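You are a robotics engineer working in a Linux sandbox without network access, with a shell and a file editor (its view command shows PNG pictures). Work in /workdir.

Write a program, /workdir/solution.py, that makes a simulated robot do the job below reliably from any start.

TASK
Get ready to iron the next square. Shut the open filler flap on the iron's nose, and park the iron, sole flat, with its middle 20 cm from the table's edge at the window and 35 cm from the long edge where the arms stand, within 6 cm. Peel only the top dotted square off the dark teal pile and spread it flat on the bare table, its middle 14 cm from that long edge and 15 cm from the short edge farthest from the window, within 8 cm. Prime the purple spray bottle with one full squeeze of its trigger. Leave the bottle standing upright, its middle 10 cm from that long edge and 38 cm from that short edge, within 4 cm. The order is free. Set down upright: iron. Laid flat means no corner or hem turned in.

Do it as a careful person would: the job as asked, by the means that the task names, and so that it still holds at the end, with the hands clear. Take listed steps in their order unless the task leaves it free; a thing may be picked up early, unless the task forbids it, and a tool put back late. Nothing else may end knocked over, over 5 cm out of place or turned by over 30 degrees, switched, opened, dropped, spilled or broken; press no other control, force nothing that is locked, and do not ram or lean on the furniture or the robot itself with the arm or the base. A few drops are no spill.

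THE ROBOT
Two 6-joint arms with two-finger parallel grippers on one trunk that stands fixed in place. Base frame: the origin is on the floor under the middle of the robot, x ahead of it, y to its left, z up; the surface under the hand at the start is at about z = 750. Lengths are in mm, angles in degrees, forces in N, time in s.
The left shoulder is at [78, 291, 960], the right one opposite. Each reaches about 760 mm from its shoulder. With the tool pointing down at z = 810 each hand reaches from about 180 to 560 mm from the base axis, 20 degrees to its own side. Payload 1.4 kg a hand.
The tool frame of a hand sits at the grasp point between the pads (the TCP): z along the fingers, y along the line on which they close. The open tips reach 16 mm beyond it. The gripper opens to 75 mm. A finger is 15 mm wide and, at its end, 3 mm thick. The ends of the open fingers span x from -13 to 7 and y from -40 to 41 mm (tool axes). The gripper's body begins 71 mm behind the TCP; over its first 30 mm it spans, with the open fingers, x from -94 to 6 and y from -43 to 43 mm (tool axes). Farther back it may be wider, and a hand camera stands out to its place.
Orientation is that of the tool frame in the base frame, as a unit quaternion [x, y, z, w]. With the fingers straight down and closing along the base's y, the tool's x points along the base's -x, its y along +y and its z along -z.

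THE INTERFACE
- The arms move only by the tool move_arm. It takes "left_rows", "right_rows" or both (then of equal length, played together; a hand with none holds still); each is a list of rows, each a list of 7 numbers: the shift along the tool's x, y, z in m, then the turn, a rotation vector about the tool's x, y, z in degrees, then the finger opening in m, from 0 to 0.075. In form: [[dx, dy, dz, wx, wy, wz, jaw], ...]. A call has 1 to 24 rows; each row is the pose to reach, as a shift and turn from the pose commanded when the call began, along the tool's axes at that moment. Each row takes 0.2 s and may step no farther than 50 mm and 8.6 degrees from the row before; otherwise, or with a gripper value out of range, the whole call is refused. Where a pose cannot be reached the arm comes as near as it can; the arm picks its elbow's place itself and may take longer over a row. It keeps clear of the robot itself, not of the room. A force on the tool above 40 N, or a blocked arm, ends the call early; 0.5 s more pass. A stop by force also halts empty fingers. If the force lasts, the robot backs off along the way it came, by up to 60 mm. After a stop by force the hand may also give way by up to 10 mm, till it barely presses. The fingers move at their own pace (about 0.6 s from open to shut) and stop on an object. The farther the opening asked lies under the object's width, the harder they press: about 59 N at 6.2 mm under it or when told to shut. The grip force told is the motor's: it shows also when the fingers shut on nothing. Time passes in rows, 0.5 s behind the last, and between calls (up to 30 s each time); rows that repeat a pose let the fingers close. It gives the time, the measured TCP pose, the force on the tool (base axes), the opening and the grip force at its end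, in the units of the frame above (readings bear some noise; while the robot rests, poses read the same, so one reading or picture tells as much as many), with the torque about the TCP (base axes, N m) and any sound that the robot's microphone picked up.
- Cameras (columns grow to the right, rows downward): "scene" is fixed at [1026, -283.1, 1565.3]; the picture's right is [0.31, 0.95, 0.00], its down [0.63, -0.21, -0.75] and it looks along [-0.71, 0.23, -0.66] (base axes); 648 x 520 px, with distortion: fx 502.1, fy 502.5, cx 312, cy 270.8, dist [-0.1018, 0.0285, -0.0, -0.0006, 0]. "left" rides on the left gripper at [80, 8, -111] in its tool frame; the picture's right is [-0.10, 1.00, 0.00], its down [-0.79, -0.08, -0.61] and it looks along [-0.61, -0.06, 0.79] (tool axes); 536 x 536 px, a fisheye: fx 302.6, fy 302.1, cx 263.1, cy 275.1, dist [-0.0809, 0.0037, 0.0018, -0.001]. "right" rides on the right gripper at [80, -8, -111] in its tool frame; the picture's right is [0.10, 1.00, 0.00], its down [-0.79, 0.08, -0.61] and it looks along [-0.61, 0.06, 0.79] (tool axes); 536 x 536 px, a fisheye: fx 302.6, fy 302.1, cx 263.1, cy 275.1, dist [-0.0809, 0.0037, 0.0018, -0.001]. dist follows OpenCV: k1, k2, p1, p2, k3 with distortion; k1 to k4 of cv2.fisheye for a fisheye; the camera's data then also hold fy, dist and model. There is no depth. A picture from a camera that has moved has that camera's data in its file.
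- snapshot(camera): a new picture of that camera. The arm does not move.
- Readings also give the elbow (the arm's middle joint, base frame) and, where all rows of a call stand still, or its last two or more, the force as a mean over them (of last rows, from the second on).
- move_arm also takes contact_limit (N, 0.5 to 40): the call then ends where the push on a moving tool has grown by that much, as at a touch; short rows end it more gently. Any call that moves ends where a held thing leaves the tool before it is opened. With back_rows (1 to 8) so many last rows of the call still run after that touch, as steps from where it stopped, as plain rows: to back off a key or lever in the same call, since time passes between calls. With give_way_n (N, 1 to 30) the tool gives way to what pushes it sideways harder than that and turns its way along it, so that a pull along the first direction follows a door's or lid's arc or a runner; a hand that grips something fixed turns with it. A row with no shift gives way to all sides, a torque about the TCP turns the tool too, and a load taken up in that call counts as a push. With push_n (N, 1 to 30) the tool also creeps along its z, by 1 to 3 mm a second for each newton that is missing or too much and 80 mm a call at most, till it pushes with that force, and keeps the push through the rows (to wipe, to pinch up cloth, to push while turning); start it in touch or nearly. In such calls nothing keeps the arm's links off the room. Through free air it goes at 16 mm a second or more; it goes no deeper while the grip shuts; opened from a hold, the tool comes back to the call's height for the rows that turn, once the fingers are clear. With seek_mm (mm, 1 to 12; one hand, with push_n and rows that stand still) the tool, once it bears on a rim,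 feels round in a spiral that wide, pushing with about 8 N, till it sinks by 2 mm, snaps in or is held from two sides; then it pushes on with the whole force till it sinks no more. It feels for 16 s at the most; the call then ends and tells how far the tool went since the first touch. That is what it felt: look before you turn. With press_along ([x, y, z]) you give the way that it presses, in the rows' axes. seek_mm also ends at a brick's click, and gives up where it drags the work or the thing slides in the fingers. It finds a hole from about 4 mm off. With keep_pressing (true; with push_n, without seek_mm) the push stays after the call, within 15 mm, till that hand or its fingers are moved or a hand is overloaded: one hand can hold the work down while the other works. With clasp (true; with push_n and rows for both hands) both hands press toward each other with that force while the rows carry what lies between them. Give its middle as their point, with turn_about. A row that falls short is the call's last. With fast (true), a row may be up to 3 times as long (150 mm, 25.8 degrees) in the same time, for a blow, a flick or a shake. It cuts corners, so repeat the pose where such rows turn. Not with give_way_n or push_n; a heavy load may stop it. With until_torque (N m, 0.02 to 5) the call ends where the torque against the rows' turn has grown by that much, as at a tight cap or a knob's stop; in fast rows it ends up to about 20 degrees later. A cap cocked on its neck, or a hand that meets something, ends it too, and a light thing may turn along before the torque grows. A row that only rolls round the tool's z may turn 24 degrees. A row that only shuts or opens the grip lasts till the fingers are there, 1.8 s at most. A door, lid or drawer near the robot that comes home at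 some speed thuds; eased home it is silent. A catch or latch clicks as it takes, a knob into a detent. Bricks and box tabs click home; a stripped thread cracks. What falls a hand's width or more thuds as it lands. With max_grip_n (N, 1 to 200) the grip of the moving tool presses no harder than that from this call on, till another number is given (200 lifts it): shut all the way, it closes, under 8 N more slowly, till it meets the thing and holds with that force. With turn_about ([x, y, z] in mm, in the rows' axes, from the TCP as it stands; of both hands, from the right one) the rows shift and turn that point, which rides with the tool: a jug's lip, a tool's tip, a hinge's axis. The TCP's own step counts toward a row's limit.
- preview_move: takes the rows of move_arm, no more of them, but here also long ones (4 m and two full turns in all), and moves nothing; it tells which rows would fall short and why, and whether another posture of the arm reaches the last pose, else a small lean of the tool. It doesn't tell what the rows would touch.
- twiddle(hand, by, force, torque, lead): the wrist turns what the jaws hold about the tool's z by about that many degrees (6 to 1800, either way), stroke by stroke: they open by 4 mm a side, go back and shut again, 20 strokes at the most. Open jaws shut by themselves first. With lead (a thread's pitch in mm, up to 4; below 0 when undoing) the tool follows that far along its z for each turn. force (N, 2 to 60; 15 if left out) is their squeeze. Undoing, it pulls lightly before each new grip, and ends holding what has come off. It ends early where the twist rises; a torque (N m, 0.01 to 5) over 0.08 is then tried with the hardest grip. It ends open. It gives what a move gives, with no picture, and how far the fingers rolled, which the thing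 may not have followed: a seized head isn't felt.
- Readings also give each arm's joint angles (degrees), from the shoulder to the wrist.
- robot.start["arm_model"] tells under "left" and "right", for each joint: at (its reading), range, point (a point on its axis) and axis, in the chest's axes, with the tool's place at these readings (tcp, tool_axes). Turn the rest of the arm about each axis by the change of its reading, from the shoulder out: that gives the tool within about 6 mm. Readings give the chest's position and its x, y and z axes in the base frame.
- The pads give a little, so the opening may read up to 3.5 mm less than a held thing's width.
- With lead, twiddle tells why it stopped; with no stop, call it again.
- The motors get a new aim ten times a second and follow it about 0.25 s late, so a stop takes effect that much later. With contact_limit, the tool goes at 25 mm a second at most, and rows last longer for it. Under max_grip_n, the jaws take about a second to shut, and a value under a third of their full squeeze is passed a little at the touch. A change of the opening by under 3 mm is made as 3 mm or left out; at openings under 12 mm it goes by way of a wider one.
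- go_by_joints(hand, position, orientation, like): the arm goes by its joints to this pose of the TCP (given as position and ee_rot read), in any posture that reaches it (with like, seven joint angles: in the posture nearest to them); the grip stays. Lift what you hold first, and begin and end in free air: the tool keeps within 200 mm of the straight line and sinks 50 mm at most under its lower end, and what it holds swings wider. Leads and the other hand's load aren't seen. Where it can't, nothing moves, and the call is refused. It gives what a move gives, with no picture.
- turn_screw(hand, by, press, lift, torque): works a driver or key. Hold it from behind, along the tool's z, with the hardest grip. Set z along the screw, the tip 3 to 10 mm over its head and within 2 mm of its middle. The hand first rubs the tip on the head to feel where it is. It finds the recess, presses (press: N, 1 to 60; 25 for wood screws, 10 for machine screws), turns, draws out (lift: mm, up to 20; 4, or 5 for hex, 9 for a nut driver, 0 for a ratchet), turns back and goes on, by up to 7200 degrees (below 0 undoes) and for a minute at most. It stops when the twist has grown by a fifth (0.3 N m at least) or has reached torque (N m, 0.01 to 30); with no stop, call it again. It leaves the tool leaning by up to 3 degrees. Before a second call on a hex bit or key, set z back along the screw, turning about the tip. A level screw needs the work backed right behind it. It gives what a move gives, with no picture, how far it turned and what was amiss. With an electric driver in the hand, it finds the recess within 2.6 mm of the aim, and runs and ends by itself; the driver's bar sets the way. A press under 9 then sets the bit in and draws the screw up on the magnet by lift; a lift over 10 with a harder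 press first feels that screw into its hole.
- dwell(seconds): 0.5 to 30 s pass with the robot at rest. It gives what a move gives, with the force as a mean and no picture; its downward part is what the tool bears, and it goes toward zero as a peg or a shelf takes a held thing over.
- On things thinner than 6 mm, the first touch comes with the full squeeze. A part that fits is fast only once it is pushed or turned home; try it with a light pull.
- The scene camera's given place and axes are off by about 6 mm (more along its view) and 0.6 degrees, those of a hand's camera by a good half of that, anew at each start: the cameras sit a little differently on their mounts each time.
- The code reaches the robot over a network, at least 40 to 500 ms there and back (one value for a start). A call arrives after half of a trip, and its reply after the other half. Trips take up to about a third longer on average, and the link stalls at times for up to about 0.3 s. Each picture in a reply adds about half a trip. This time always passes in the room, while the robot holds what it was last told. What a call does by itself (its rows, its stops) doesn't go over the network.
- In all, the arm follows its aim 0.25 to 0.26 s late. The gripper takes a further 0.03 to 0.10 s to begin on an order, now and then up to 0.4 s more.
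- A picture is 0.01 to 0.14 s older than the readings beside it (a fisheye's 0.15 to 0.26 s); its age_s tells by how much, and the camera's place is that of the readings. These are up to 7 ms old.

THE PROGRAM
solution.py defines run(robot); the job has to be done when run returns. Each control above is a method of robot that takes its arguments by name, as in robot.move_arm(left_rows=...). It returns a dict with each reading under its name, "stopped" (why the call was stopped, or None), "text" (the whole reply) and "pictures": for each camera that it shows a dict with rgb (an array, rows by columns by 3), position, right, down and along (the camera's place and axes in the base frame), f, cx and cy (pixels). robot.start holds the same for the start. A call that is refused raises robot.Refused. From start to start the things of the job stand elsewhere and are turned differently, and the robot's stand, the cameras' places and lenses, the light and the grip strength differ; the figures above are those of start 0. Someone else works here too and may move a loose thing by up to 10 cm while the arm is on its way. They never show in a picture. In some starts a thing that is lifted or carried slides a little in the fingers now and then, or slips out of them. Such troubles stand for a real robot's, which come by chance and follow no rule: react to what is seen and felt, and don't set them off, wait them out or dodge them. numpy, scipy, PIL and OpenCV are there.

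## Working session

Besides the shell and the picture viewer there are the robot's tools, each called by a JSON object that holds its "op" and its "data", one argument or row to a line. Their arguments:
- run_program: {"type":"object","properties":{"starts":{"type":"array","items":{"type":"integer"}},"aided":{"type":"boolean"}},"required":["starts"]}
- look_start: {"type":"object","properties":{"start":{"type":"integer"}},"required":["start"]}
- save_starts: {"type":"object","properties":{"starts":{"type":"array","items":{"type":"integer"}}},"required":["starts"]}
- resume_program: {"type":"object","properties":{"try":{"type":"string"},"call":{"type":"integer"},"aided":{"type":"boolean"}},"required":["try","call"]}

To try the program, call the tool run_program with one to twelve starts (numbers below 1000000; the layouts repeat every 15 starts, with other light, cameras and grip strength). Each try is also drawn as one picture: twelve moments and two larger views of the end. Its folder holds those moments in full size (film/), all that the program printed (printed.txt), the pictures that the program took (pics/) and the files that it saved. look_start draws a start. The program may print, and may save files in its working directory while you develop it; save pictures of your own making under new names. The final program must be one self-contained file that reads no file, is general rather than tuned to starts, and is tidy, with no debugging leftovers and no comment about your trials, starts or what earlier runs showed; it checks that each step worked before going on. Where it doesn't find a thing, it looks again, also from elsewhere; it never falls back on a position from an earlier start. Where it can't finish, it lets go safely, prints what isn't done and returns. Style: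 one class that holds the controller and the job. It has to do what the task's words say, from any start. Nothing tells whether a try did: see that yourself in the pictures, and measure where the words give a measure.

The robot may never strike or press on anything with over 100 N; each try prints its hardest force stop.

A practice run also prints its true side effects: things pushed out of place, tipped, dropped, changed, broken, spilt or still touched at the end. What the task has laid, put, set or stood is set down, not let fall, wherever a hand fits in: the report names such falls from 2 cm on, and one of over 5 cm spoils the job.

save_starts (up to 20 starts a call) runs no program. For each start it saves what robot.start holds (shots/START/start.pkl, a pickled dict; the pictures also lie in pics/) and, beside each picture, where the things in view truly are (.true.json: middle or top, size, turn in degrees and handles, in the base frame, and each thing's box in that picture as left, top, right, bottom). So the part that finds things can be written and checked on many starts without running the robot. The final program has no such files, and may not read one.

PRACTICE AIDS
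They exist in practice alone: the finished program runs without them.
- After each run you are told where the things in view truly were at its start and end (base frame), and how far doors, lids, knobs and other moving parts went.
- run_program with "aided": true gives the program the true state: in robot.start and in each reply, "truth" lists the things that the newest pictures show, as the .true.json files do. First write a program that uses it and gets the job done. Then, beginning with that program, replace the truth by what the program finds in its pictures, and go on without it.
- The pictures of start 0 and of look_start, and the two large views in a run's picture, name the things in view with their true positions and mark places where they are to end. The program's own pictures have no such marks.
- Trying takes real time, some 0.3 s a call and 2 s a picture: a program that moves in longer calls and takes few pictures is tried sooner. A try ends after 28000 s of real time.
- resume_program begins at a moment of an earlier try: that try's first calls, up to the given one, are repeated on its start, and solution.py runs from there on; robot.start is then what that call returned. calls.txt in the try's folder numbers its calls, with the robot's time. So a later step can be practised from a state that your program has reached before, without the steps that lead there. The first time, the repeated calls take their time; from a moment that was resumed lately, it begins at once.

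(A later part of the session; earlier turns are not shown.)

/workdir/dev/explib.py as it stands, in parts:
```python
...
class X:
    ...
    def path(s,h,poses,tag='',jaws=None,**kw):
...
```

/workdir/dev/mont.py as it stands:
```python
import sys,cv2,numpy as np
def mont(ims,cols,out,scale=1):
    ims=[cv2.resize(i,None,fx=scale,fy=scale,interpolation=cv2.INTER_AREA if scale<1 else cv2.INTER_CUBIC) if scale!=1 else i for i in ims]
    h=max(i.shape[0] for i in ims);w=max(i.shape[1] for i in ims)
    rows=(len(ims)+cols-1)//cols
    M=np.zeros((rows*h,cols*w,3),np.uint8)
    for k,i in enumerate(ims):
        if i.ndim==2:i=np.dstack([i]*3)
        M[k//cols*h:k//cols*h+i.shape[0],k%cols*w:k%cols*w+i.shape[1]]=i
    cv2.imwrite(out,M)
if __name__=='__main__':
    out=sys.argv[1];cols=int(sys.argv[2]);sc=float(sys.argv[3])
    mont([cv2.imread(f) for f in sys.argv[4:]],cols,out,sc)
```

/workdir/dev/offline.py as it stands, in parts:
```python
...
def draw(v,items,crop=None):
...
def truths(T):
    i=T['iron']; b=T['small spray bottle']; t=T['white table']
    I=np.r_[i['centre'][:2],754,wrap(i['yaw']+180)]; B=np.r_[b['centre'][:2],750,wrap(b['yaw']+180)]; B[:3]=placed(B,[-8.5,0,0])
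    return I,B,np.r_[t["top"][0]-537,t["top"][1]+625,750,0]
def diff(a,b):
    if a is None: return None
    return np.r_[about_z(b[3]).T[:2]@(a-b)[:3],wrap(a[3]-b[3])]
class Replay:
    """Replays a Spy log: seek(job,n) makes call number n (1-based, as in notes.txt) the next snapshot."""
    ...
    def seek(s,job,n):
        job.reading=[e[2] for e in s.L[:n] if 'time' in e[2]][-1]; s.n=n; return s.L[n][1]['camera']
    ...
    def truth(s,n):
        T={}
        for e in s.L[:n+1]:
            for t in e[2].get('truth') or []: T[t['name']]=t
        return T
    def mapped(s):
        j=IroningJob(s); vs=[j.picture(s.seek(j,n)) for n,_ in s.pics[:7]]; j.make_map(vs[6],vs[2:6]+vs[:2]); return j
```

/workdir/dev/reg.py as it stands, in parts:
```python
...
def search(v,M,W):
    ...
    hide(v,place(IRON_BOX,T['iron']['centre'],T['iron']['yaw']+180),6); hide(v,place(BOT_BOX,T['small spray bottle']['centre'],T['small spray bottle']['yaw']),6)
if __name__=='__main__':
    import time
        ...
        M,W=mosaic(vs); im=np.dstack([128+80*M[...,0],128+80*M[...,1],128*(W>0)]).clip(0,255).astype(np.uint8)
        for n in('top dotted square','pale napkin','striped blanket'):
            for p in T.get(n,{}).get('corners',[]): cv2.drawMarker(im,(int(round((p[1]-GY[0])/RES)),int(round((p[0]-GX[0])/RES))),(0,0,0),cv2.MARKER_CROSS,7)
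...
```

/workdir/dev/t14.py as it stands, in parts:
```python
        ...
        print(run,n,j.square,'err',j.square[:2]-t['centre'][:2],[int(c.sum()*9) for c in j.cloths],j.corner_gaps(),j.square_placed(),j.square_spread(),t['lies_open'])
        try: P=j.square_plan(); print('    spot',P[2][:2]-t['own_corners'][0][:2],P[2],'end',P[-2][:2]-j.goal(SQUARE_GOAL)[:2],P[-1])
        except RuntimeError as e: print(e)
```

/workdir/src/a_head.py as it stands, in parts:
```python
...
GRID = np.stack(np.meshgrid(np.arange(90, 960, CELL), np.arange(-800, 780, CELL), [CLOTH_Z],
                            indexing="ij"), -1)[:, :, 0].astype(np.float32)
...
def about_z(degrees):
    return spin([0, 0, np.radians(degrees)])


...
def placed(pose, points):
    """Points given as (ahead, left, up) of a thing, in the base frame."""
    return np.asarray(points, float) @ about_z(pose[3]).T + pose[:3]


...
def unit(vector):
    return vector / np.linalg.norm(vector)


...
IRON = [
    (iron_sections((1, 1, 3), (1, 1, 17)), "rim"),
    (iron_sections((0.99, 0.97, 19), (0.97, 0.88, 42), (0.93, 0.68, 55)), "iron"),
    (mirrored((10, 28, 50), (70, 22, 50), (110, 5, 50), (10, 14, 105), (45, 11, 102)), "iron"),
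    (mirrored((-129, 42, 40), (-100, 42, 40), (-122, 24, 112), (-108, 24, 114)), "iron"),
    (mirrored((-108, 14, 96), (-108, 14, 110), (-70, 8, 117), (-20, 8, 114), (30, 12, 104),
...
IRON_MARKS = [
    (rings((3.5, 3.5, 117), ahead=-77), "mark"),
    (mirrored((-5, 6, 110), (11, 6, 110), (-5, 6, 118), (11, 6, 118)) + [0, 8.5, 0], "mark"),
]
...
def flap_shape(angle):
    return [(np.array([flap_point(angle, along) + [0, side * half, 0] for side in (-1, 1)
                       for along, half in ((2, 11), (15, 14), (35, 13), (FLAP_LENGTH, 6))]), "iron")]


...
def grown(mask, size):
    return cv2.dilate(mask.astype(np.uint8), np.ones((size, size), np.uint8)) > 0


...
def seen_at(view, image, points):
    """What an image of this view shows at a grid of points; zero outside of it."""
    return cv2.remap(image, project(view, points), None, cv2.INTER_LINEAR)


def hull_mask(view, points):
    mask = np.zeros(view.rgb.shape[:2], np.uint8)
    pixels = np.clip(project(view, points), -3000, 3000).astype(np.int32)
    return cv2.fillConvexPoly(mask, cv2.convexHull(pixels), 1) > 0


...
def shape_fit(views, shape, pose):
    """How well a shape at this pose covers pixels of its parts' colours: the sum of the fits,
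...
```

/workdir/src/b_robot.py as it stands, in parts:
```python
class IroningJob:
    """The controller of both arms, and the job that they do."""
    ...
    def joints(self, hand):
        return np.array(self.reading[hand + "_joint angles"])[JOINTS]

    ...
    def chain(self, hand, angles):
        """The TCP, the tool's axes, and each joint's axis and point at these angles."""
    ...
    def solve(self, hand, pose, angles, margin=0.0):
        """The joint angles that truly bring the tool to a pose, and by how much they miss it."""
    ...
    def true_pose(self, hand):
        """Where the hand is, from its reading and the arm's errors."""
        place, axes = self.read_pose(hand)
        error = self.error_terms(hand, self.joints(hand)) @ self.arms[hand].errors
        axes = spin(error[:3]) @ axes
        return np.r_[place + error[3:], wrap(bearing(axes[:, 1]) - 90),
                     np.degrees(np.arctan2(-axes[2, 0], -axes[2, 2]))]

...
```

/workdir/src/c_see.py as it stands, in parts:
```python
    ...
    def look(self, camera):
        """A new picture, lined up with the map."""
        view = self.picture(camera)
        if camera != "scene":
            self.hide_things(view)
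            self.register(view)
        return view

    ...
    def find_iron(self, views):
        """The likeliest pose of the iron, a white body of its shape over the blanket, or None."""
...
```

```bash
cd /workdir; cat > dev/t15.py <<'E'
from offline import *
ims=[]
for a in sys.argv[1:]:
    run,n=a.split(':'); r=Replay(run); j=r.mapped(); n=[k for k,c in r.pics if c=='scene'][int(n)]
    m=[k for k,c in r.pics if k<n and c=='left'][-1]; j.iron=j.bottle=None
    for k in (m,n):
        v=j.look(r.seek(j,k)); ims.append(seen_at(v,v.rgb,GRID)[:,230:500,::-1].copy()); ims.append(np.uint8(127+127*seen_at(v,v.teal,GRID))[:,230:500])
mont(ims,4,'out/m1.png',1.2)
E
python3 dev/t15.py 009_start7:10 009_start7:-1
cat > dev/t16.py <<'E'
from offline import *
r=Replay('009_start2'); j=r.mapped(); I,B,Tb=truths(r.T); ims=[]; print('map',diff(j.iron,I))
for n in(36,39):
    v=j.look(r.seek(j,n)); s=j.look(r.seek(j,n+1))
    for vs in ([v],[s],[v,s]):
        p=j.find_iron(vs); print(n,len(vs),diff(p,I),p is not None and [shape_fit([x],IRON,p) for x in vs],[shape_fit([x],IRON,I) for x in vs])
    ims.append(draw(v,[(IRON+IRON_MARKS,p)],760)); v.rgb=np.dstack([v.fits['iron']]*3)*100+110; ims.append(draw(v,[(IRON+IRON_MARKS,I)],760))
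    ims.append(draw(s,[(IRON+IRON_MARKS,p)],760));s.rgb=np.dstack([s.fits['iron']]*3)*100+110; ims.append(draw(s,[(IRON+IRON_MARKS,I)],760))
    j.iron=p
mont(ims,4,'out/m2.png',0.5)
E
python3 dev/t16.py
```

```text
map [ 9.3  1.9 -1.1]
36 1 [56.  22.4  9.3] [(12907.0400390625, np.float64(21707.0))] [(10212.68359375, np.float64(16879.0))]
36 1 [-10.8  15.4   1.2] [(1154.9395751953125, np.float64(2417.0))] [(727.8135986328125, np.float64(2597.0))]
36 2 [-6.6  7.1  1.9] [(12329.7470703125, np.float64(16200.0)), (866.650634765625, np.float64(2543.0))] [(10212.68359375, np.float64(16879.0)), (727.8135986328125, np.float64(2597.0))]
39 1 [38.4 23.9  2.2] [(12409.056640625, np.float64(22274.0))] [(11471.3759765625, np.float64(18646.0))]
39 1 [-12.3  15.5   1.7] [(1153.37939453125, np.float64(2510.0))] [(725.5430908203125, np.float64(2675.0))]
39 2 [40.  24.   2.7] [(12503.62890625, np.float64(22362.0)), (626.930419921875, np.float64(2658.0))] [(11471.3759765625, np.float64(18646.0)), (725.5430908203125, np.float64(2675.0))]
```

View /workdir/out/m1.png

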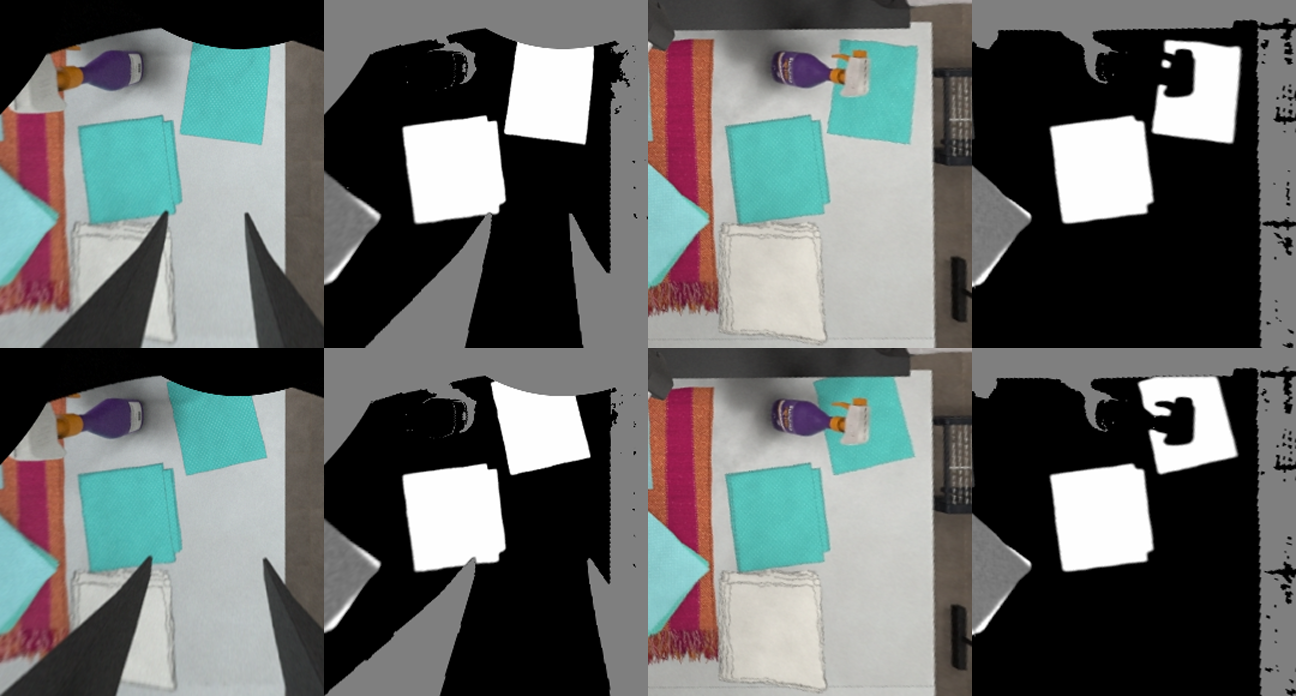

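View /workdir/out/m2.png

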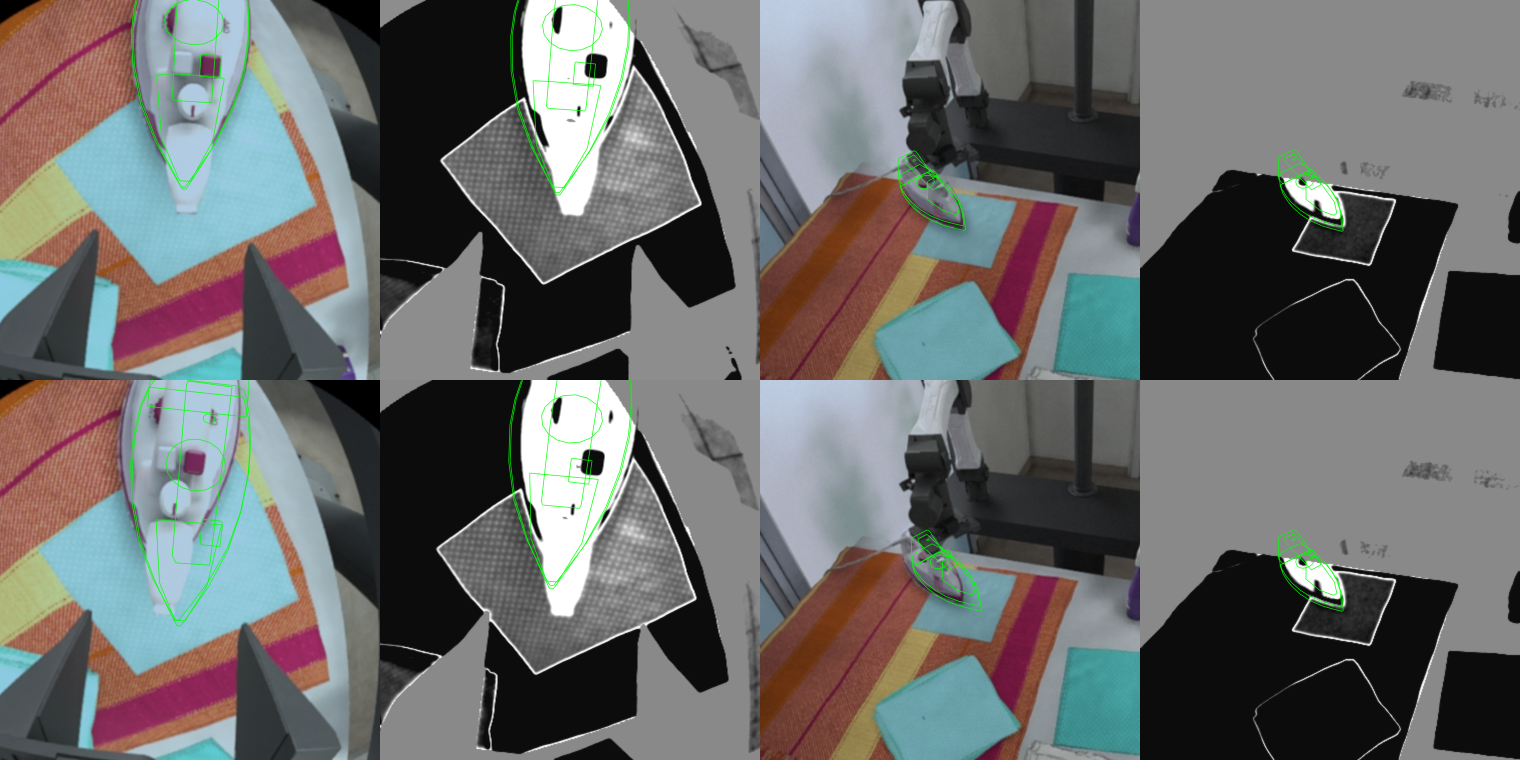

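```bash
cd /workdir; sed -n '/>> spread_square/,$p' runs/009_start7/notes.txt | grep -A7 ">> pinch" | grep -E "push_n|<< pinch" | cut -c1-170 | head -24
cat > dev/t17.py <<'E'
# chroma of iron body and napkin per run (hand hover view, scene)
from offline import *
import glob,os,re
from multiprocessing import Pool
def one(run):
    r=Replay(run); j=r.mapped(); o=[]
    notes=open(f'runs/{run}/notes.txt').read(); n=int(re.search(r'#(\d+) pic right',notes[notes.index('>> shut_flap'):]).group(1))
    T=r.truth(n); I=j.iron
    for k in (n,r.pics[6][0],r.pics[4][0]):
        v=j.look(r.seek(j,k)); m=hull_mask(v,placed(I,IRON[2][0]))&v.clear
        c=np.array(T['pale napkin']['own_corners']); c=c.mean(0)+0.75*(c-c.mean(0)); nm=hull_mask(v,c)&v.clear&~grown(hull_mask(v,placed(I,np.concatenate([p for p,_ in IRON+flap_shape(80)]))),15)
        o.append(f"{v.camera[0]} iron a{np.percentile(v.chroma[m][:,0],[10,50]).round(2).tolist() if m.any() else ''} b{np.median(v.chroma[m][:,1]):.2f} nap a{np.percentile(v.chroma[nm][:,0],[50,90]).round(2).tolist() if nm.any() else ''} b{np.median(v.chroma[nm][:,1]):.2f}")
    return run+' '+' | '.join(o)
if __name__=='__main__':
    with Pool(2) as p:
        for l in p.imap(one,[os.path.basename(x) for x in sorted(glob.glob('runs/00[79]_*'))]): print(l)
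E
OMP_NUM_THREADS=1 python3 dev/t17.py 2>&1 | grep -v Warn
```

```text
#89 t154 l n7 [420.6 264.1 770.9 -20.1  -0.1] miss [ 2. -0. -6. -0.  0.] F [-2.  0.  4.] w 30.6 0 {'push_n': 3} 
#90 t157 l n7 [421.9 264.9 770.3 -20.1  -0.1] miss [ 3.  1. -7. -0.  1.] F [2. 0. 7.] w 1.8 58 {'push_n': 3} 
<< pinch True
#113 t193 l n7 [234.4 412.5 769.8 -20.    0.1] miss [ 4.  3. -5. -0.  1.] F [0. 0. 1.] w 34.6 0 {'push_n': 3} 
#114 t196 l n7 [234.8 412.4 767.3 -19.9  -0.1] miss [ 5.  3. -7. -0.  1.] F [-2.  0.  8.] w 0.0 40 {'push_n': 3} 
#124 t211 l n7 [226.1 399.9 770.7 -19.9   0.1] miss [ 6.  1. -5.  0.  1.] F [0. 0. 2.] w 25.9 0 {'push_n': 3} 
#125 t214 l n7 [226.5 400.2 767.2 -19.9  -0.1] miss [ 7.  1. -8.  0.  1.] F [-0.  0.  6.] w 0.0 44 {'push_n': 3} 
#135 t228 l n7 [222.4 391.7 771.2 -19.9  -0.1] miss [ 5. -0. -3. -0.  1.] F [-0.  1.  2.] w 40.0 0 {'push_n': 3} 
#136 t231 l n7 [222.5 391.5 767.  -20.   -0.2] miss [ 5. -1. -7. -0.  1.] F [-1.  0.  6.] w 0.0 44 {'push_n': 3} 
#146 t246 l n7 [214.6 482.6 768.3 -19.8  -0.2] miss [ 3.  1. -8.  0.  1.] F [-2.  0.  4.] w 32.0 0 {'push_n': 3} 
#147 t249 l n7 [213.9 482.5 767.9 -19.7  -0.3] miss [ 2.  1. -8.  0.  1.] F [-1. -1.  6.] w 0.0 44 {'push_n': 3} 
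#157 t264 l n7 [216.4 381.1 770.9 -20.   -0.2] miss [ 5. -1. -5. -0.  1.] F [0. 1. 2.] w 22.0 0 {'push_n': 3} 
#158 t266 l n7 [216.8 381.2 767.  -20.   -0.3] miss [ 5. -1. -9. -0.  1.] F [-2.  1.  7.] w 0.0 45 {'push_n': 3} 
#175 t289 l n7 [207.7 475.5 769.4 -20.   -0. ] miss [ 4. -0. -9. -0.  1.] F [0. 0. 2.] w 29.9 0 {'push_n': 3} 
#176 t291 l n7 [207.3 474.9 768.1 -20.   -0.2] miss [  3.  -1. -10.  -0.   1.] F [-2. -1.  7.] w 0.0 45 {'push_n': 3} 
#186 t306 l n7 [204.2 468.1 769.2 -20.    0.2] miss [ 3.  3. -8.  0.  1.] F [-1.  0.  2.] w 33.8 0 {'push_n': 3} 
#187 t309 l n7 [202.5 467.3 767.9 -19.9  -0.5] miss [ 1.  2. -9.  0.  1.] F [-1. -1.  7.] w 1.4 58 {'push_n': 3} 
<< pinch True
#209 t342 l n7 [205.1 399.1 770.4 -20.1  -0.1] miss [ 5.  2. -5. -0.  1.] F [-0.  1.  2.] w 26.6 0 {'push_n': 3} 
#210 t345 l n7 [205.7 399.3 767.5 -20.2  -0.3] miss [ 6.  2. -8. -0.  1.] F [-1. -0.  6.] w 0.0 39 {'push_n': 3} 
#220 t360 l n7 [202.2 389.7 771.3 -20.   -0.1] miss [ 7.  0. -5. -0.  1.] F [1. 1. 2.] w 40.0 0 {'push_n': 3} 
#221 t362 l n7 [200.4 389.  767.3 -19.7  -0.2] miss [ 5. -1. -9.  0.  1.] F [-1.  1.  6.] w 0.0 44 {'push_n': 3} 
#232 t378 l n7 [188.5 480.3 769.4 -20.1   0.2] miss [ 5.  2. -6. -0.  1.] F [ 0. -0.  1.] w 32.0 0 {'push_n': 3} 
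#233 t381 l n7 [188.3 479.6 768.  -20.1   0.2] miss [ 5.  1. -7. -0.  1.] F [-1. -0.  6.] w 0.0 45 {'push_n': 3} 
  return _methods._mean(a, axis=axis, dtype=dtype,
  ret = ret.dtype.type(ret / rcount)
007_start0 r iron a[0.01, 0.03] b0.01 nap a[-0.25, -0.23] b-0.17 | s iron a[-0.01, 0.03] b-0.01 nap a[-0.24, -0.24] b-0.17 | r iron a[0.0, 0.03] b-0.01 nap a[-0.24, -0.23] b-0.16
007_start1 r iron a[0.04, 0.06] b0.03 nap a[-0.25, -0.23] b-0.19 | s iron a[-0.0, 0.02] b-0.01 nap a[-0.26, -0.25] b-0.19 | r iron a[0.03, 0.05] b0.01 nap a[-0.24, -0.23] b-0.19
007_start13 r iron a[0.04, 0.05] b0.00 nap a[-0.23, -0.21] b-0.17 | s iron a[0.03, 0.05] b0.00 nap a[-0.21, -0.21] b-0.16 | r iron a[0.03, 0.04] b-0.00 nap a[-0.22, -0.21] b-0.17
007_start3 r iron a[0.02, 0.05] b0.01 nap a[-0.23, -0.21] b-0.16 | s iron a[-0.0, 0.03] b-0.02 nap a[-0.23, -0.22] b-0.17 | r iron a[0.01, 0.03] b0.00 nap a[-0.23, -0.22] b-0.16
007_start4 r iron a[0.01, 0.05] b0.04 nap a[-0.26, -0.24] b-0.18 | s iron a[-0.02, 0.01] b-0.03 nap a[-0.25, -0.25] b-0.17 | r iron a[0.02, 0.04] b0.01 nap a[-0.25, -0.24] b-0.17
007_start9 r iron a[0.02, 0.06] b0.00 nap a[-0.24, -0.14] b-0.18 | s iron a[0.02, 0.04] b-0.01 nap a[-0.22, -0.21] b-0.16 | r iron a[0.0, 0.02] b-0.02 nap a[-0.24, -0.23] b-0.18
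009_start10 r iron a[0.01, 0.03] b0.03 nap a[-0.24, -0.23] b-0.16 | s iron a[-0.01, 0.01] b-0.04 nap a[-0.24, -0.24] b-0.17 | r iron a[0.0, 0.02] b-0.02 nap a[-0.25, -0.24] b-0.17
009_start11 r iron a[-0.03, 0.01] b-0.04 nap a[-0.25, -0.23] b-0.18 | s iron a[-0.0, 0.02] b-0.02 nap a[-0.25, -0.24] b-0.18 | r iron a[-0.02, 0.03] b-0.00 nap a[-0.25, -0.2] b-0.18
009_start12 r iron a[0.1, 0.1] b0.05 nap a[-0.18, -0.17] b-0.13 | s iron a[0.01, 0.02] b-0.01 nap a[-0.23, -0.23] b-0.17 | r iron a[0.08, 0.1] b0.05 nap a[-0.18, -0.17] b-0.13
009_start14 r iron a[0.08, 0.09] b0.01 nap a[-0.19, -0.17] b-0.16 | s iron a[0.01, 0.02] b0.00 nap a bnan | r iron a[0.06, 0.09] b0.01 nap a[-0.19, -0.18] b-0.17
009_start2 r iron a[-0.03, 0.01] b-0.02 nap a[-0.19, -0.16] b-0.13 | s iron a[-0.0, 0.02] b-0.03 nap a[-0.22, -0.22] b-0.17 | r iron a[-0.2, 0.03] b0.01 nap a[-0.18, -0.16] b-0.13
009_start5 r iron a[-0.24, 0.03] b-0.04 nap a[-0.23, 0.01] b-0.18 | s iron a[-0.22, 0.04] b0.00 nap a[-0.23, -0.22] b-0.16 | r iron a[-0.22, 0.03] b-0.02 nap a[-0.22, 0.47] b-0.18
009_start7 r iron a[0.06, 0.09] b0.01 nap a[-0.19, -0.17] b-0.16 | s iron a[0.02, 0.04] b-0.02 nap a[-0.23, -0.23] b-0.17 | r iron a[-0.13, 0.09] b0.02 nap a[-0.18, -0.17] b-0.15
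009_start8 r iron a[0.03, 0.04] b-0.01 nap a[-0.23, -0.21] b-0.17 | s iron a[0.02, 0.04] b0.00 nap a[-0.22, -0.22] b-0.17 | r iron a[0.03, 0.05] b0.00 nap a[-0.22, -0.21] b-0.17
```

```bash
cd /workdir; cat > dev/brief.py <<'E'
import sys,re,glob
for d in sys.argv[1:]:
    print('==',d); last={}
    for l in open(f'runs/{d}/notes.txt'):
        l=l.rstrip()
        if ' pic ' in l:
            out=[]
            for k,pat in (('iron',r'iron \[.*?tilt\d+'),('bottle',r'bottle \[.*?tilt\d+'),('top',r'top \[.*?open[\d.]+'),('flap',r'flap [-\d.]+')):
                m=re.search(pat,l)
                if m and last.get(k)!=m.group(0): last[k]=m.group(0); out.append(m.group(0))
            if out: print('  ',l.split()[0],'; '.join(out))
        elif l.startswith(('<<','!!')): print(re.sub(r'\s+',' ',l)[:110].replace('find_',''))
        elif l.startswith('#') and (re.search(r'stop|reach|left the|slip|thud|fell',l) or 'click' in l): print('  ',re.sub(r'\s+',' ',l)[:220])
        elif not l.startswith(('#','>>')): print(l[:200])
E
python3 dev/brief.py 009_start5 009_start14; grep -il -E "slip|left the|slid" runs/00*/notes.txt
```

```text
== 009_start5
   #1 iron [352, -228, 813] h55 tilt0; bottle [286, 108, 862] h167 tilt0; top [566, 207, 755] z759.0 open1.0; flap 78.5
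<< iron [ 358.2 -231.9 753. 53.5]
<< bottle [300.1 103.7 750. 168. ]
<< table [173.4 607.1 750. 1. ]
<< survey True
<< bottle [279.8 111.5 750. 168.2]
<< bottle [278.6 112.1 750. 168.5]
   #32 bottle [297, 224, 862] h171 tilt0
<< bottle [287.8 228.3 750. 172.2]
<< place_bottle True
<< iron [ 345.4 -221.3 753. 56.9]
<< iron [ 345.6 -222. 753. 54.4]
   #48 t68 r n11 [ 406.9 -153.7 834.7 54.8 5.3] miss [ 15. 3. -28. 0. 5.] F [5. 4. 9.] w 9.9 0 {'push_n': 9} heard: click
<< shut_flap True
   #53 iron [342, -234, 813] h59 tilt0; flap -0.0
<< iron [ 335.1 -227.5 753. 60.8]
   #72 iron [540, -446, 811] h0 tilt0
<< iron [ 537.7 -433.7 753. 1.1]
<< park_iron True
<< bottle [288.1 230.4 750. 170.7]
   #82 t121 r n2 [273.1 231.7 906.8 80.3 84.7] miss [ 0. -1. 9. -1. 1.] F [ 1. -1. 1.] w 51.6 60 heard: click
<< prime_bottle True
   #87 bottle [292, 224, 862] h177 tilt0
<< square [546.9 230.8 750. 7.6] [57159]
<< square_spread False [9.4 1.7 8.8 1.4]
<< square [546.5 230.7 750. 7.5] [56250]
<< pinch True
<< smooth_out None
   #111 top [363, 452, 751] z758.0 open1.0
<< square [342.5 458.8 750. -4.9] [48735, 57015]
<< square_spread True [3.2 4.2 1.4 1.4]
<< square_spread True [3.2 4.2 1.4 1.4]
<< spread_square True
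<< iron [ 535.5 -431.3 753. 3. ]
<< bottle [282.6 228.4 750. 178.5]
<< look_round True
== 009_start14
   #1 iron [437, -219, 813] h73 tilt0; bottle [257, 118, 862] h176 tilt0; top [566, 207, 755] z759.0 open1.0; flap 78.4
<< iron [ 441.1 -213.7 753. 77.3]
<< bottle [266.2 119.4 750. 179. ]
<< table [205.2 600.2 750. -0.5]
<< survey True
<< bottle [266.8 113.9 750. 170.3]
   #29 bottle [298, 221, 862] h172 tilt0
<< bottle [308.9 220.6 750. 171.3]
<< place_bottle True
<< iron [ 436.6 -220.3 753. 73.3]
<< shut_flap False
   #47 iron [416, -234, 813] h92 tilt0; flap 3.6
<< iron [ 414.5 -235.3 753. 92.7]
<< iron [ 415. -235.8 753. 90.4]
   #59 t103 r n11 [ 422.2 -157.8 834.4 90.8 2.1] miss [ 8. -2. -29. 0. 2.] F [-0. 6. 16.] w 10.6 1 {'push_n': 18} heard: click
<< shut_flap True
   #65 iron [417, -254, 813] h89 tilt0; flap -0.0
<< iron [ 416.3 -254.7 753. 88.6]
<< iron [ 416.6 -254.7 753. 88.5]
   #88 iron [545, -447, 811] h0 tilt0
<< iron [ 543.6 -449.6 753. -0.4]
<< park_iron True
<< bottle [307. 221.6 750. 172. ]
   #101 t171 r n2 [290.3 221.5 903.6 81.9 84.6] miss [ 3. -5. 1. -2. -1.] F [-2. -2. 0.] w 51.8 53 heard: click
<< prime_bottle True
   #108 bottle [293, 220, 862] h179 tilt0
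<< square [565.8 217.8 750. 6.2] [57123]
<< square_spread False [ 6.8 0.4 10.7 1.3]
<< square [565.7 218.5 750. 7.5] [48924]
<< pinch True
<< smooth_out None
   #135 top [357, 445, 751] z761.0 open1.0
<< square [360.4 443.1 750. -4.8] [47817, 57024]
<< square_spread True [11.3 5.6 1.2 1.3]
<< square_spread True [11.3 5.6 1.2 1.3]
<< spread_square True
<< iron [ 545.6 -448.4 753. 0. ]
<< bottle [304.3 217.5 750. 178.5]
<< look_round True
```

```bash
cd /workdir; sed -n '/>> shut_flap/,/>> park_iron/p' runs/009_start14/notes.txt | sed 's/; top.*//' | cut -c1-170; for s in 2 5 7 8 10 11 12; do echo == $s; sed -n '/>> shut_flap/,/<< shut_flap/p' runs/009_start$s/notes.txt | grep -B1 push_n | cut -c1-170; python3 dev/brief.py 009_start$s | grep -E "iron \[.*tilt" | sed 's/; bottle.*//' | tr '\n' ' '; echo; done
```

```text
>> shut_flap
#32 t55 r n13 [ 459.1 -137.5  953.7   77.     5.3] miss [ 1. -1.  4. -0.  0.] F [-6. -3. -2.] w 74.9 0  
#33 pic right er flap 78.4; iron [437, -219, 813] h73 tilt0
#34 pic scene er flap 78.4; iron [437, -219, 813] h73 tilt0
<< find_iron [ 436.6 -220.3  753.    73.3]
#35 t58 r n2 [ 460.9 -142.4  949.5   73.9    5.3] miss [2. 3. 0. 1. 0.] F [9. 4. 2.] w 9.3 0  
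#36 t60 r n7 [ 461.5 -142.7  881.    73.6    5.4] miss [2. 2. 3. 0. 0.] F [2. 1. 1.] w 9.3 0  
#37 t61 r n2 [ 458.2 -144.9  872.2   73.5    4.7] miss [ 1.  2. -3.  0.  0.] F [ 2.  0. -0.] w 9.3 0  
#38 t62 r n2 [ 458.  -145.8  876.9   73.4    4.7] miss [ 0.  1. -4.  1. -0.] F [-2. -1. -2.] w 9.3 0  
#39 t64 r n2 [ 463.1 -143.3  870.5   73.4    5.6] miss [4. 2. 7. 0. 1.] F [5. 3. 3.] w 9.3 0  
#40 t67 r n11 [ 470.6 -137.6  845.5   73.7    8.8] miss [ 11.   7. -18.   0.   4.] F [2. 5. 4.] w 9.3 0 {'push_n': 6} 
#41 t70 r n11 [ 474.5 -143.   827.8   74.     9.7] miss [ 15.   2. -35.   1.   5.] F [2. 3. 5.] w 9.0 0 {'push_n': 9} 
#42 t73 r n11 [ 464.9 -161.2  781.8   73.6    7.9] miss [  6. -16. -81.   0.   3.] F [2. 4. 4.] w 9.0 0 {'push_n': 13} 
#43 t75 r n10 [ 447.8 -156.8  936.3   72.9    2.3] miss [-11. -12. -13.  -0.  -3.] F [-2. -1. -0.] w 9.3 0  
#44 t77 r n2 [ 459.6 -146.   952.2   73.5    4.7] miss [ 0. -1.  3.  0. -0.] F [-6. -2. -2.] w 9.3 0  
#45 t78 r n2 [ 459.8 -146.   952.4   73.5    4.8] miss [ 1. -1.  3.  0. -0.] F [-1. -1. -1.] w 74.9 0  
<< shut_flap False
>> shut_flap
#46 t80 r n3 [ 459.8 -145.9  952.4   73.5    4.8] miss [ 1. -1.  3.  0. -0.] F [-2. -1. -0.] w 74.9 0  
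#47 pic right er flap 3.6; iron [416, -234, 813] h92 tilt0
#48 pic scene er flap 3.6; iron [416, -234, 813] h92 tilt0
<< find_iron [ 414.5 -235.3  753.    92.7]
#49 t83 r n5 [ 410.9 -156.5  948.1   92.2    0.1] miss [ 0. -1. -1. -0.  0.] F [4. 2. 1.] w 74.9 0  
#50 pic right er flap 3.6; iron [416, -234, 813] h92 tilt0
#51 pic scene er flap 3.6; iron [416, -234, 813] h92 tilt0
<< find_iron [ 415.  -235.8  753.    90.4]
#52 t86 r n2 [ 413.  -157.   950.7   90.3   -0. ] miss [-1. -1.  2. -0. -0.] F [-3. -2. -1.] w 10.2 0  
#53 t88 r n7 [ 415.2 -155.8  885.9   90.3    0.2] miss [ 1. -0.  8. -0.  0.] F [-0.  0.  2.] w 10.2 0  
#54 t90 r n2 [ 414.6 -155.1  877.4   90.4    0.2] miss [1. 1. 7. 0. 0.] F [-0. -1.  1.] w 10.2 0  
#55 t91 r n2 [ 414.9 -155.5  869.8   90.4    0.2] miss [0. 0. 7. 0. 0.] F [ 0. -0.  1.] w 10.2 0  
#56 t94 r n11 [ 415.8 -157.2  855.9   90.3    0.4] miss [ 1. -2. -7. -0.  0.] F [1. 3. 8.] w 10.6 1 {'push_n': 6} 
#57 t97 r n11 [ 416.1 -157.3  854.5   90.4    0.7] miss [ 2. -2. -8.  0.  1.] F [ 1.  5. 10.] w 10.6 1 {'push_n': 9} 
#58 t100 r n11 [ 417.2 -155.8  852.    90.5    1.6] miss [  3.  -0. -11.   0.   2.] F [ 1.  6. 14.] w 10.6 1 {'push_n': 13} 
#59 t103 r n11 [ 422.2 -157.8  834.4   90.8    2.1] miss [  8.  -2. -29.   0.   2.] F [-0.  6. 16.] w 10.6 1 {'push_n': 18} heard: click
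#60 t105 r n7 [ 405.2 -174.8  908.3   90.1   -2.4] miss [ -9. -19. -41.  -0.  -2.] F [-1. -1. -3.] w 10.2 0  
#61 t106 r n3 [ 416.4 -158.5  952.2   90.    -0.1] miss [ 2. -3.  3. -0. -0.] F [ 0. -1. -1.] w 10.2 0  
#62 t108 r n2 [ 416.3 -158.   954.1   90.     0. ] miss [ 2. -2.  5. -0.  0.] F [-0. -2. -1.] w 74.9 0  
<< shut_flap True
>> park_iron
== 2
#127 t190 l n2 [467.8 259.6 779.4 -20.8  -0.2] miss [-0. -0.  7.  0. -0.] F [-2.  0.  1.] w 30.4 0  
#128 t192 l n7 [469.7 258.9 771.9 -20.9   0.2] miss [ 2. -1. -0.  0.  0.] F [-5.  0.  6.] w 30.4 0 {'push_n': 3} 
#129 t195 l n7 [470.7 260.4 771.1 -20.9   0.3] miss [ 3.  0. -1.  0.  0.] F [-2.  0.  6.] w 1.6 50 {'push_n': 3} 
--
>> smooth_out
#140 t211 l n5 [272.3 492.8 769.8 -21.1  -0.1] miss [ 8. -2. 13. -0.  2.] F [ 1. -1.  5.] w 1.6 50 {'push_n': 2} 
#141 t213 l n6 [278.3 515.4 769.8 -20.7  -0.9] miss [ 6. 23. -0.  0. -1.] F [-2. -3.  5.] w 49.8 0 {'push_n': 2} 
--
#158 t233 r n2 [ 600.8 -451.   865.1   -0.3   29.8] miss [ 1. -0.  3. -0. -0.] F [-1.  1.  0.] w 10.0 0  
#159 t236 r n11 [ 609.4 -453.8  844.    -0.2   34.2] miss [  9.  -3. -18.   0.   4.] F [11. -3.  2.] w 10.2 0 {'push_n': 6} 
#160 t238 r n11 [ 611.5 -454.5  835.5    0.1   37.5] miss [ 12.  -4. -27.   0.   8.] F [10. -1.  7.] w 10.2 1 {'push_n': 9} 
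#161 t241 r n11 [ 609.6 -455.7  836.5    0.1   38.7] miss [ 10.  -5. -26.   0.   9.] F [ 7. -1. 12.] w 10.0 0 {'push_n': 13} 
#162 t244 r n11 [ 609.7 -456.5  837.9   -0.    39.9] miss [ 10.  -6. -24.   0.  10.] F [ 5.  1. 19.] w 10.0 0 {'push_n': 18} 
#163 t247 r n11 [ 610.1 -457.3  839.3   -0.4   41. ] miss [ 10.  -6. -23.  -0.  11.] F [ 4.  2. 25.] w 10.0 0 {'push_n': 24} 
#164 t250 r n11 [ 609.2 -458.   837.7   -0.4   41.6] miss [  9.  -7. -25.  -0.  12.] F [ 1.  3. 31.] w 10.0 0 {'push_n': 30} 
--
#184 t274 r n2 [ 543.5 -442.   862.5    2.6   17.5] miss [-10.   1.  -1.  -0.  -2.] F [0. 0. 2.] w 10.3 0  
#185 t277 r n11 [ 563.3 -444.8  841.5    3.1   23.6] miss [ 10.  -2. -22.   0.   4.] F [11. -1.  3.] w 10.7 1 {'push_n': 6} 
#186 t280 r n11 [ 563.8 -445.2  829.6    3.2   25.8] miss [ 10.  -3. -33.   0.   6.] F [ 6. -0.  6.] w 10.8 2 {'push_n': 9} heard: click
   #1 iron [324, -322, 812] h56 tilt1    #103 iron [537, -448, 811] h-1 tilt0; flap 78.1    #171 iron [489, -443, 812] h2 tilt0; flap 3.5    #191 iron [458, -441, 811] h4 tilt0; flap -0.0    #211 iron [535, -446, 811] h-1 tilt0 
== 5
#46 t62 r n2 [ 395.8 -155.2  869.9   54.2    0.5] miss [ 4.  2.  7. -0.  0.] F [-1.  1.  3.] w 10.1 0  
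#47 t65 r n11 [ 394.  -157.2  853.4   54.3    1.4] miss [  2.  -0. -10.  -0.   1.] F [3. 3. 8.] w 10.1 0 {'push_n': 6} 
#48 t68 r n11 [ 406.9 -153.7  834.7   54.8    5.3] miss [ 15.   3. -28.   0.   5.] F [5. 4. 9.] w 9.9 0 {'push_n': 9} heard: click
   #1 iron [352, -228, 813] h55 tilt0    #53 iron [342, -234, 813] h59 tilt0; flap -0.0    #72 iron [540, -446, 811] h0 tilt0 
== 7
#41 t67 r n2 [ 423.5 -124.7  868.4   26.9    0.4] miss [ 2. -1.  5.  0.  0.] F [-0. -1.  1.] w 10.4 0  
#42 t70 r n11 [ 427.5 -122.8  850.    26.9    3.1] miss [  6.   1. -13.   0.   3.] F [5. 1. 5.] w 10.4 0 {'push_n': 6} 
#43 t73 r n11 [ 433.  -120.3  834.2   26.8    6.2] miss [ 12.   3. -29.  -0.   6.] F [6. 2. 8.] w 10.4 0 {'push_n': 9} heard: click
   #1 iron [350, -161, 813] h25 tilt0    #48 iron [341, -167, 813] h26 tilt0; flap -0.0    #65 iron [504, -446, 811] h-1 tilt0 
== 8
#42 t63 r n2 [ 382.3 -153.8  867.6   26.6    0.7] miss [ 3. -1.  5.  0.  1.] F [-2. -0.  1.] w 10.4 0  
#43 t66 r n11 [ 386.  -151.9  849.5   26.8    3. ] miss [  6.   1. -13.   0.   3.] F [4. 2. 5.] w 10.4 0 {'push_n': 6} 
#44 t69 r n11 [ 390.  -150.7  835.4   26.7    5.7] miss [ 10.   3. -28.   0.   6.] F [4. 2. 9.] w 10.4 0 {'push_n': 9} heard: click
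   #1 iron [313, -185, 812] h24 tilt1    #49 iron [304, -189, 812] h25 tilt1; flap -0.0    #69 iron [544, -444, 811] h-1 tilt0 
== 10
#41 t59 r n2 [ 399.  -199.2  868.3   21.5    0.3] miss [2. 1. 5. 0. 0.] F [-1.  1.  1.] w 9.0 0  
#42 t62 r n11 [ 399.  -199.7  852.9   21.5    1.7] miss [  2.   0. -10.   0.   2.] F [5. 0. 6.] w 9.0 0 {'push_n': 6} 
#43 t65 r n11 [ 405.4 -198.2  836.2   21.5    4.6] miss [  8.   2. -27.   0.   5.] F [2. 1. 6.] w 9.2 2 {'push_n': 9} heard: click
   #1 iron [330, -228, 813] h18 tilt0    #48 iron [324, -229, 813] h20 tilt0; flap -0.0    #68 iron [546, -443, 811] h0 tilt0 
== 11
#38 t60 r n2 [ 419.7 -142.4  865.5   49.5    0.2] miss [ 1.  1.  3. -0.  0.] F [1. 1. 2.] w 10.0 0  
#39 t64 r n11 [ 418.8 -144.   856.4   49.4    1.1] miss [ 0. -1. -7. -0.  1.] F [3. 2. 7.] w 10.0 0 {'push_n': 6} 
#40 t66 r n11 [ 420.4 -143.1  853.7   49.4    2.6] miss [ 2.  0. -9. -0.  3.] F [0. 1. 8.] w 10.1 0 {'push_n': 9} 
#41 t69 r n11 [ 427.  -138.9  834.1   49.7    5.6] miss [  8.   5. -29.   0.   6.] F [ 3.  4. 12.] w 10.1 0 {'push_n': 13} heard: click
   #1 iron [379, -200, 813] h49 tilt0    #46 iron [374, -207, 813] h49 tilt0; flap -0.0    #63 iron [546, -445, 811] h-1 tilt0 
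== 12
#38 t50 r n2 [ 453.7 -189.8  869.    32.9    5.5] miss [ 2. -1.  6.  0.  1.] F [-0.  0.  2.] w 10.1 0  
#39 t53 r n11 [ 466.1 -186.   843.4   32.9   10.1] miss [ 14.   3. -20.   0.   5.] F [4. 3. 3.] w 10.1 0 {'push_n': 6} 
#40 t56 r n11 [ 466.2 -187.4  837.2   33.    11.7] miss [ 15.   2. -26.   0.   7.] F [6. 3. 9.] w 10.1 0 {'push_n': 9} heard: click
   #1 iron [379, -234, 812] h33 tilt1    #45 iron [364, -237, 812] h41 tilt1; flap -0.0    #65 iron [542, -392, 811] h0 tilt0 
```

```bash
cd /workdir; cat > dev/t18.py <<'E'
from offline import *
import glob,os,re
A=[];Y=[]
for d in sorted(glob.glob('runs/00[79]_*')):
    r=Replay(os.path.basename(d)); j=IroningJob(r); notes=open(d+'/notes.txt').read(); part=notes[notes.index('>> park_iron'):notes.index('<< park_iron')]
    rows=[(int(m.group(1)),np.array(m.group(2).split(),float),np.array(m.group(3).split(),float),np.array(m.group(4).split(),float),float(m.group(5))) for m in re.finditer(r'#(\d+) t\d+ r n\d+ \[(.*?)\] miss \[(.*?)\] F \[(.*?)\] w ([\d.]+)',part)]
    held=[x for x in rows if 30<x[4]<40]
    if not held: continue
    base=held[0][2]*0.5
    for n,tp,miss,F,w in held[1:-1]:
        if tp[2]<held[0][1][2]+10: continue
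        j.reading=r.L[n][2]; tcp,tool,axes,pts=j.chain('right',j.joints('right'))
        com=tcp+about_z(tp[3])@[15,0,-60]; tau=np.cross(axes,com-pts)@[0,0,-11]/1000
        J=np.r_[np.cross(axes,tcp-pts).T, [-200*axes@(about_z(tp[3])@[0,1,0])]]
        A.append(J*tau); m=miss-base; Y.append(np.r_[m[:3],200*np.radians(m[4])])
A=np.concatenate(A);Y=np.concatenate(Y); from scipy.optimize import nnls
x,res=nnls(A[:,1:5],Y); print('stiffness Nm/rad',1/x,'rms',res/np.sqrt(len(Y)),np.abs(Y).mean(),len(Y)//4)
k=np.array([80,80,80,15,15,15.])
for run in ('009_start14','009_start10'):
    r=Replay(run); j=IroningJob(r); n=[n for n,e in enumerate(r.L) if e[1].get('push_n')][0]; j.reading=r.L[n-1][2]
    tcp,tool,axes,pts=j.chain('right',j.joints('right')); J=np.cross(axes,tcp+16*tool[:,2]-pts).T; C=J/k@J.T/1000; print(C.round(2)); h=j.true_pose('right')[3]
    u=about_z(h)@[-.31,0,-.95]; f=np.linalg.solve(C,u); print('force dir in iron frame',(about_z(h).T@unit(f)).round(2).tolist(),'needed command',unit(C@(about_z(h)@[-.37,0,-.93])).round(2).tolist())
E
python3 dev/t18.py
```

```text
stiffness Nm/rad [ 90.3 101.9  31.7  10.2] rms 3.4659995810133486 13.059534313326436 83
[[5.6 0.5 1.4]
 [0.5 5.  0.3]
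 [1.4 0.3 2.9]]
force dir in iron frame [-0.07, -0.23, -0.97] needed command [-0.46, -0.52, -0.72]
[[5.8 0.6 0.8]
 [0.6 4.2 0.2]
 [0.8 0.2 2.1]]
force dir in iron frame [0.02, -0.03, -1.0] needed command [-0.75, -0.28, -0.6]
```

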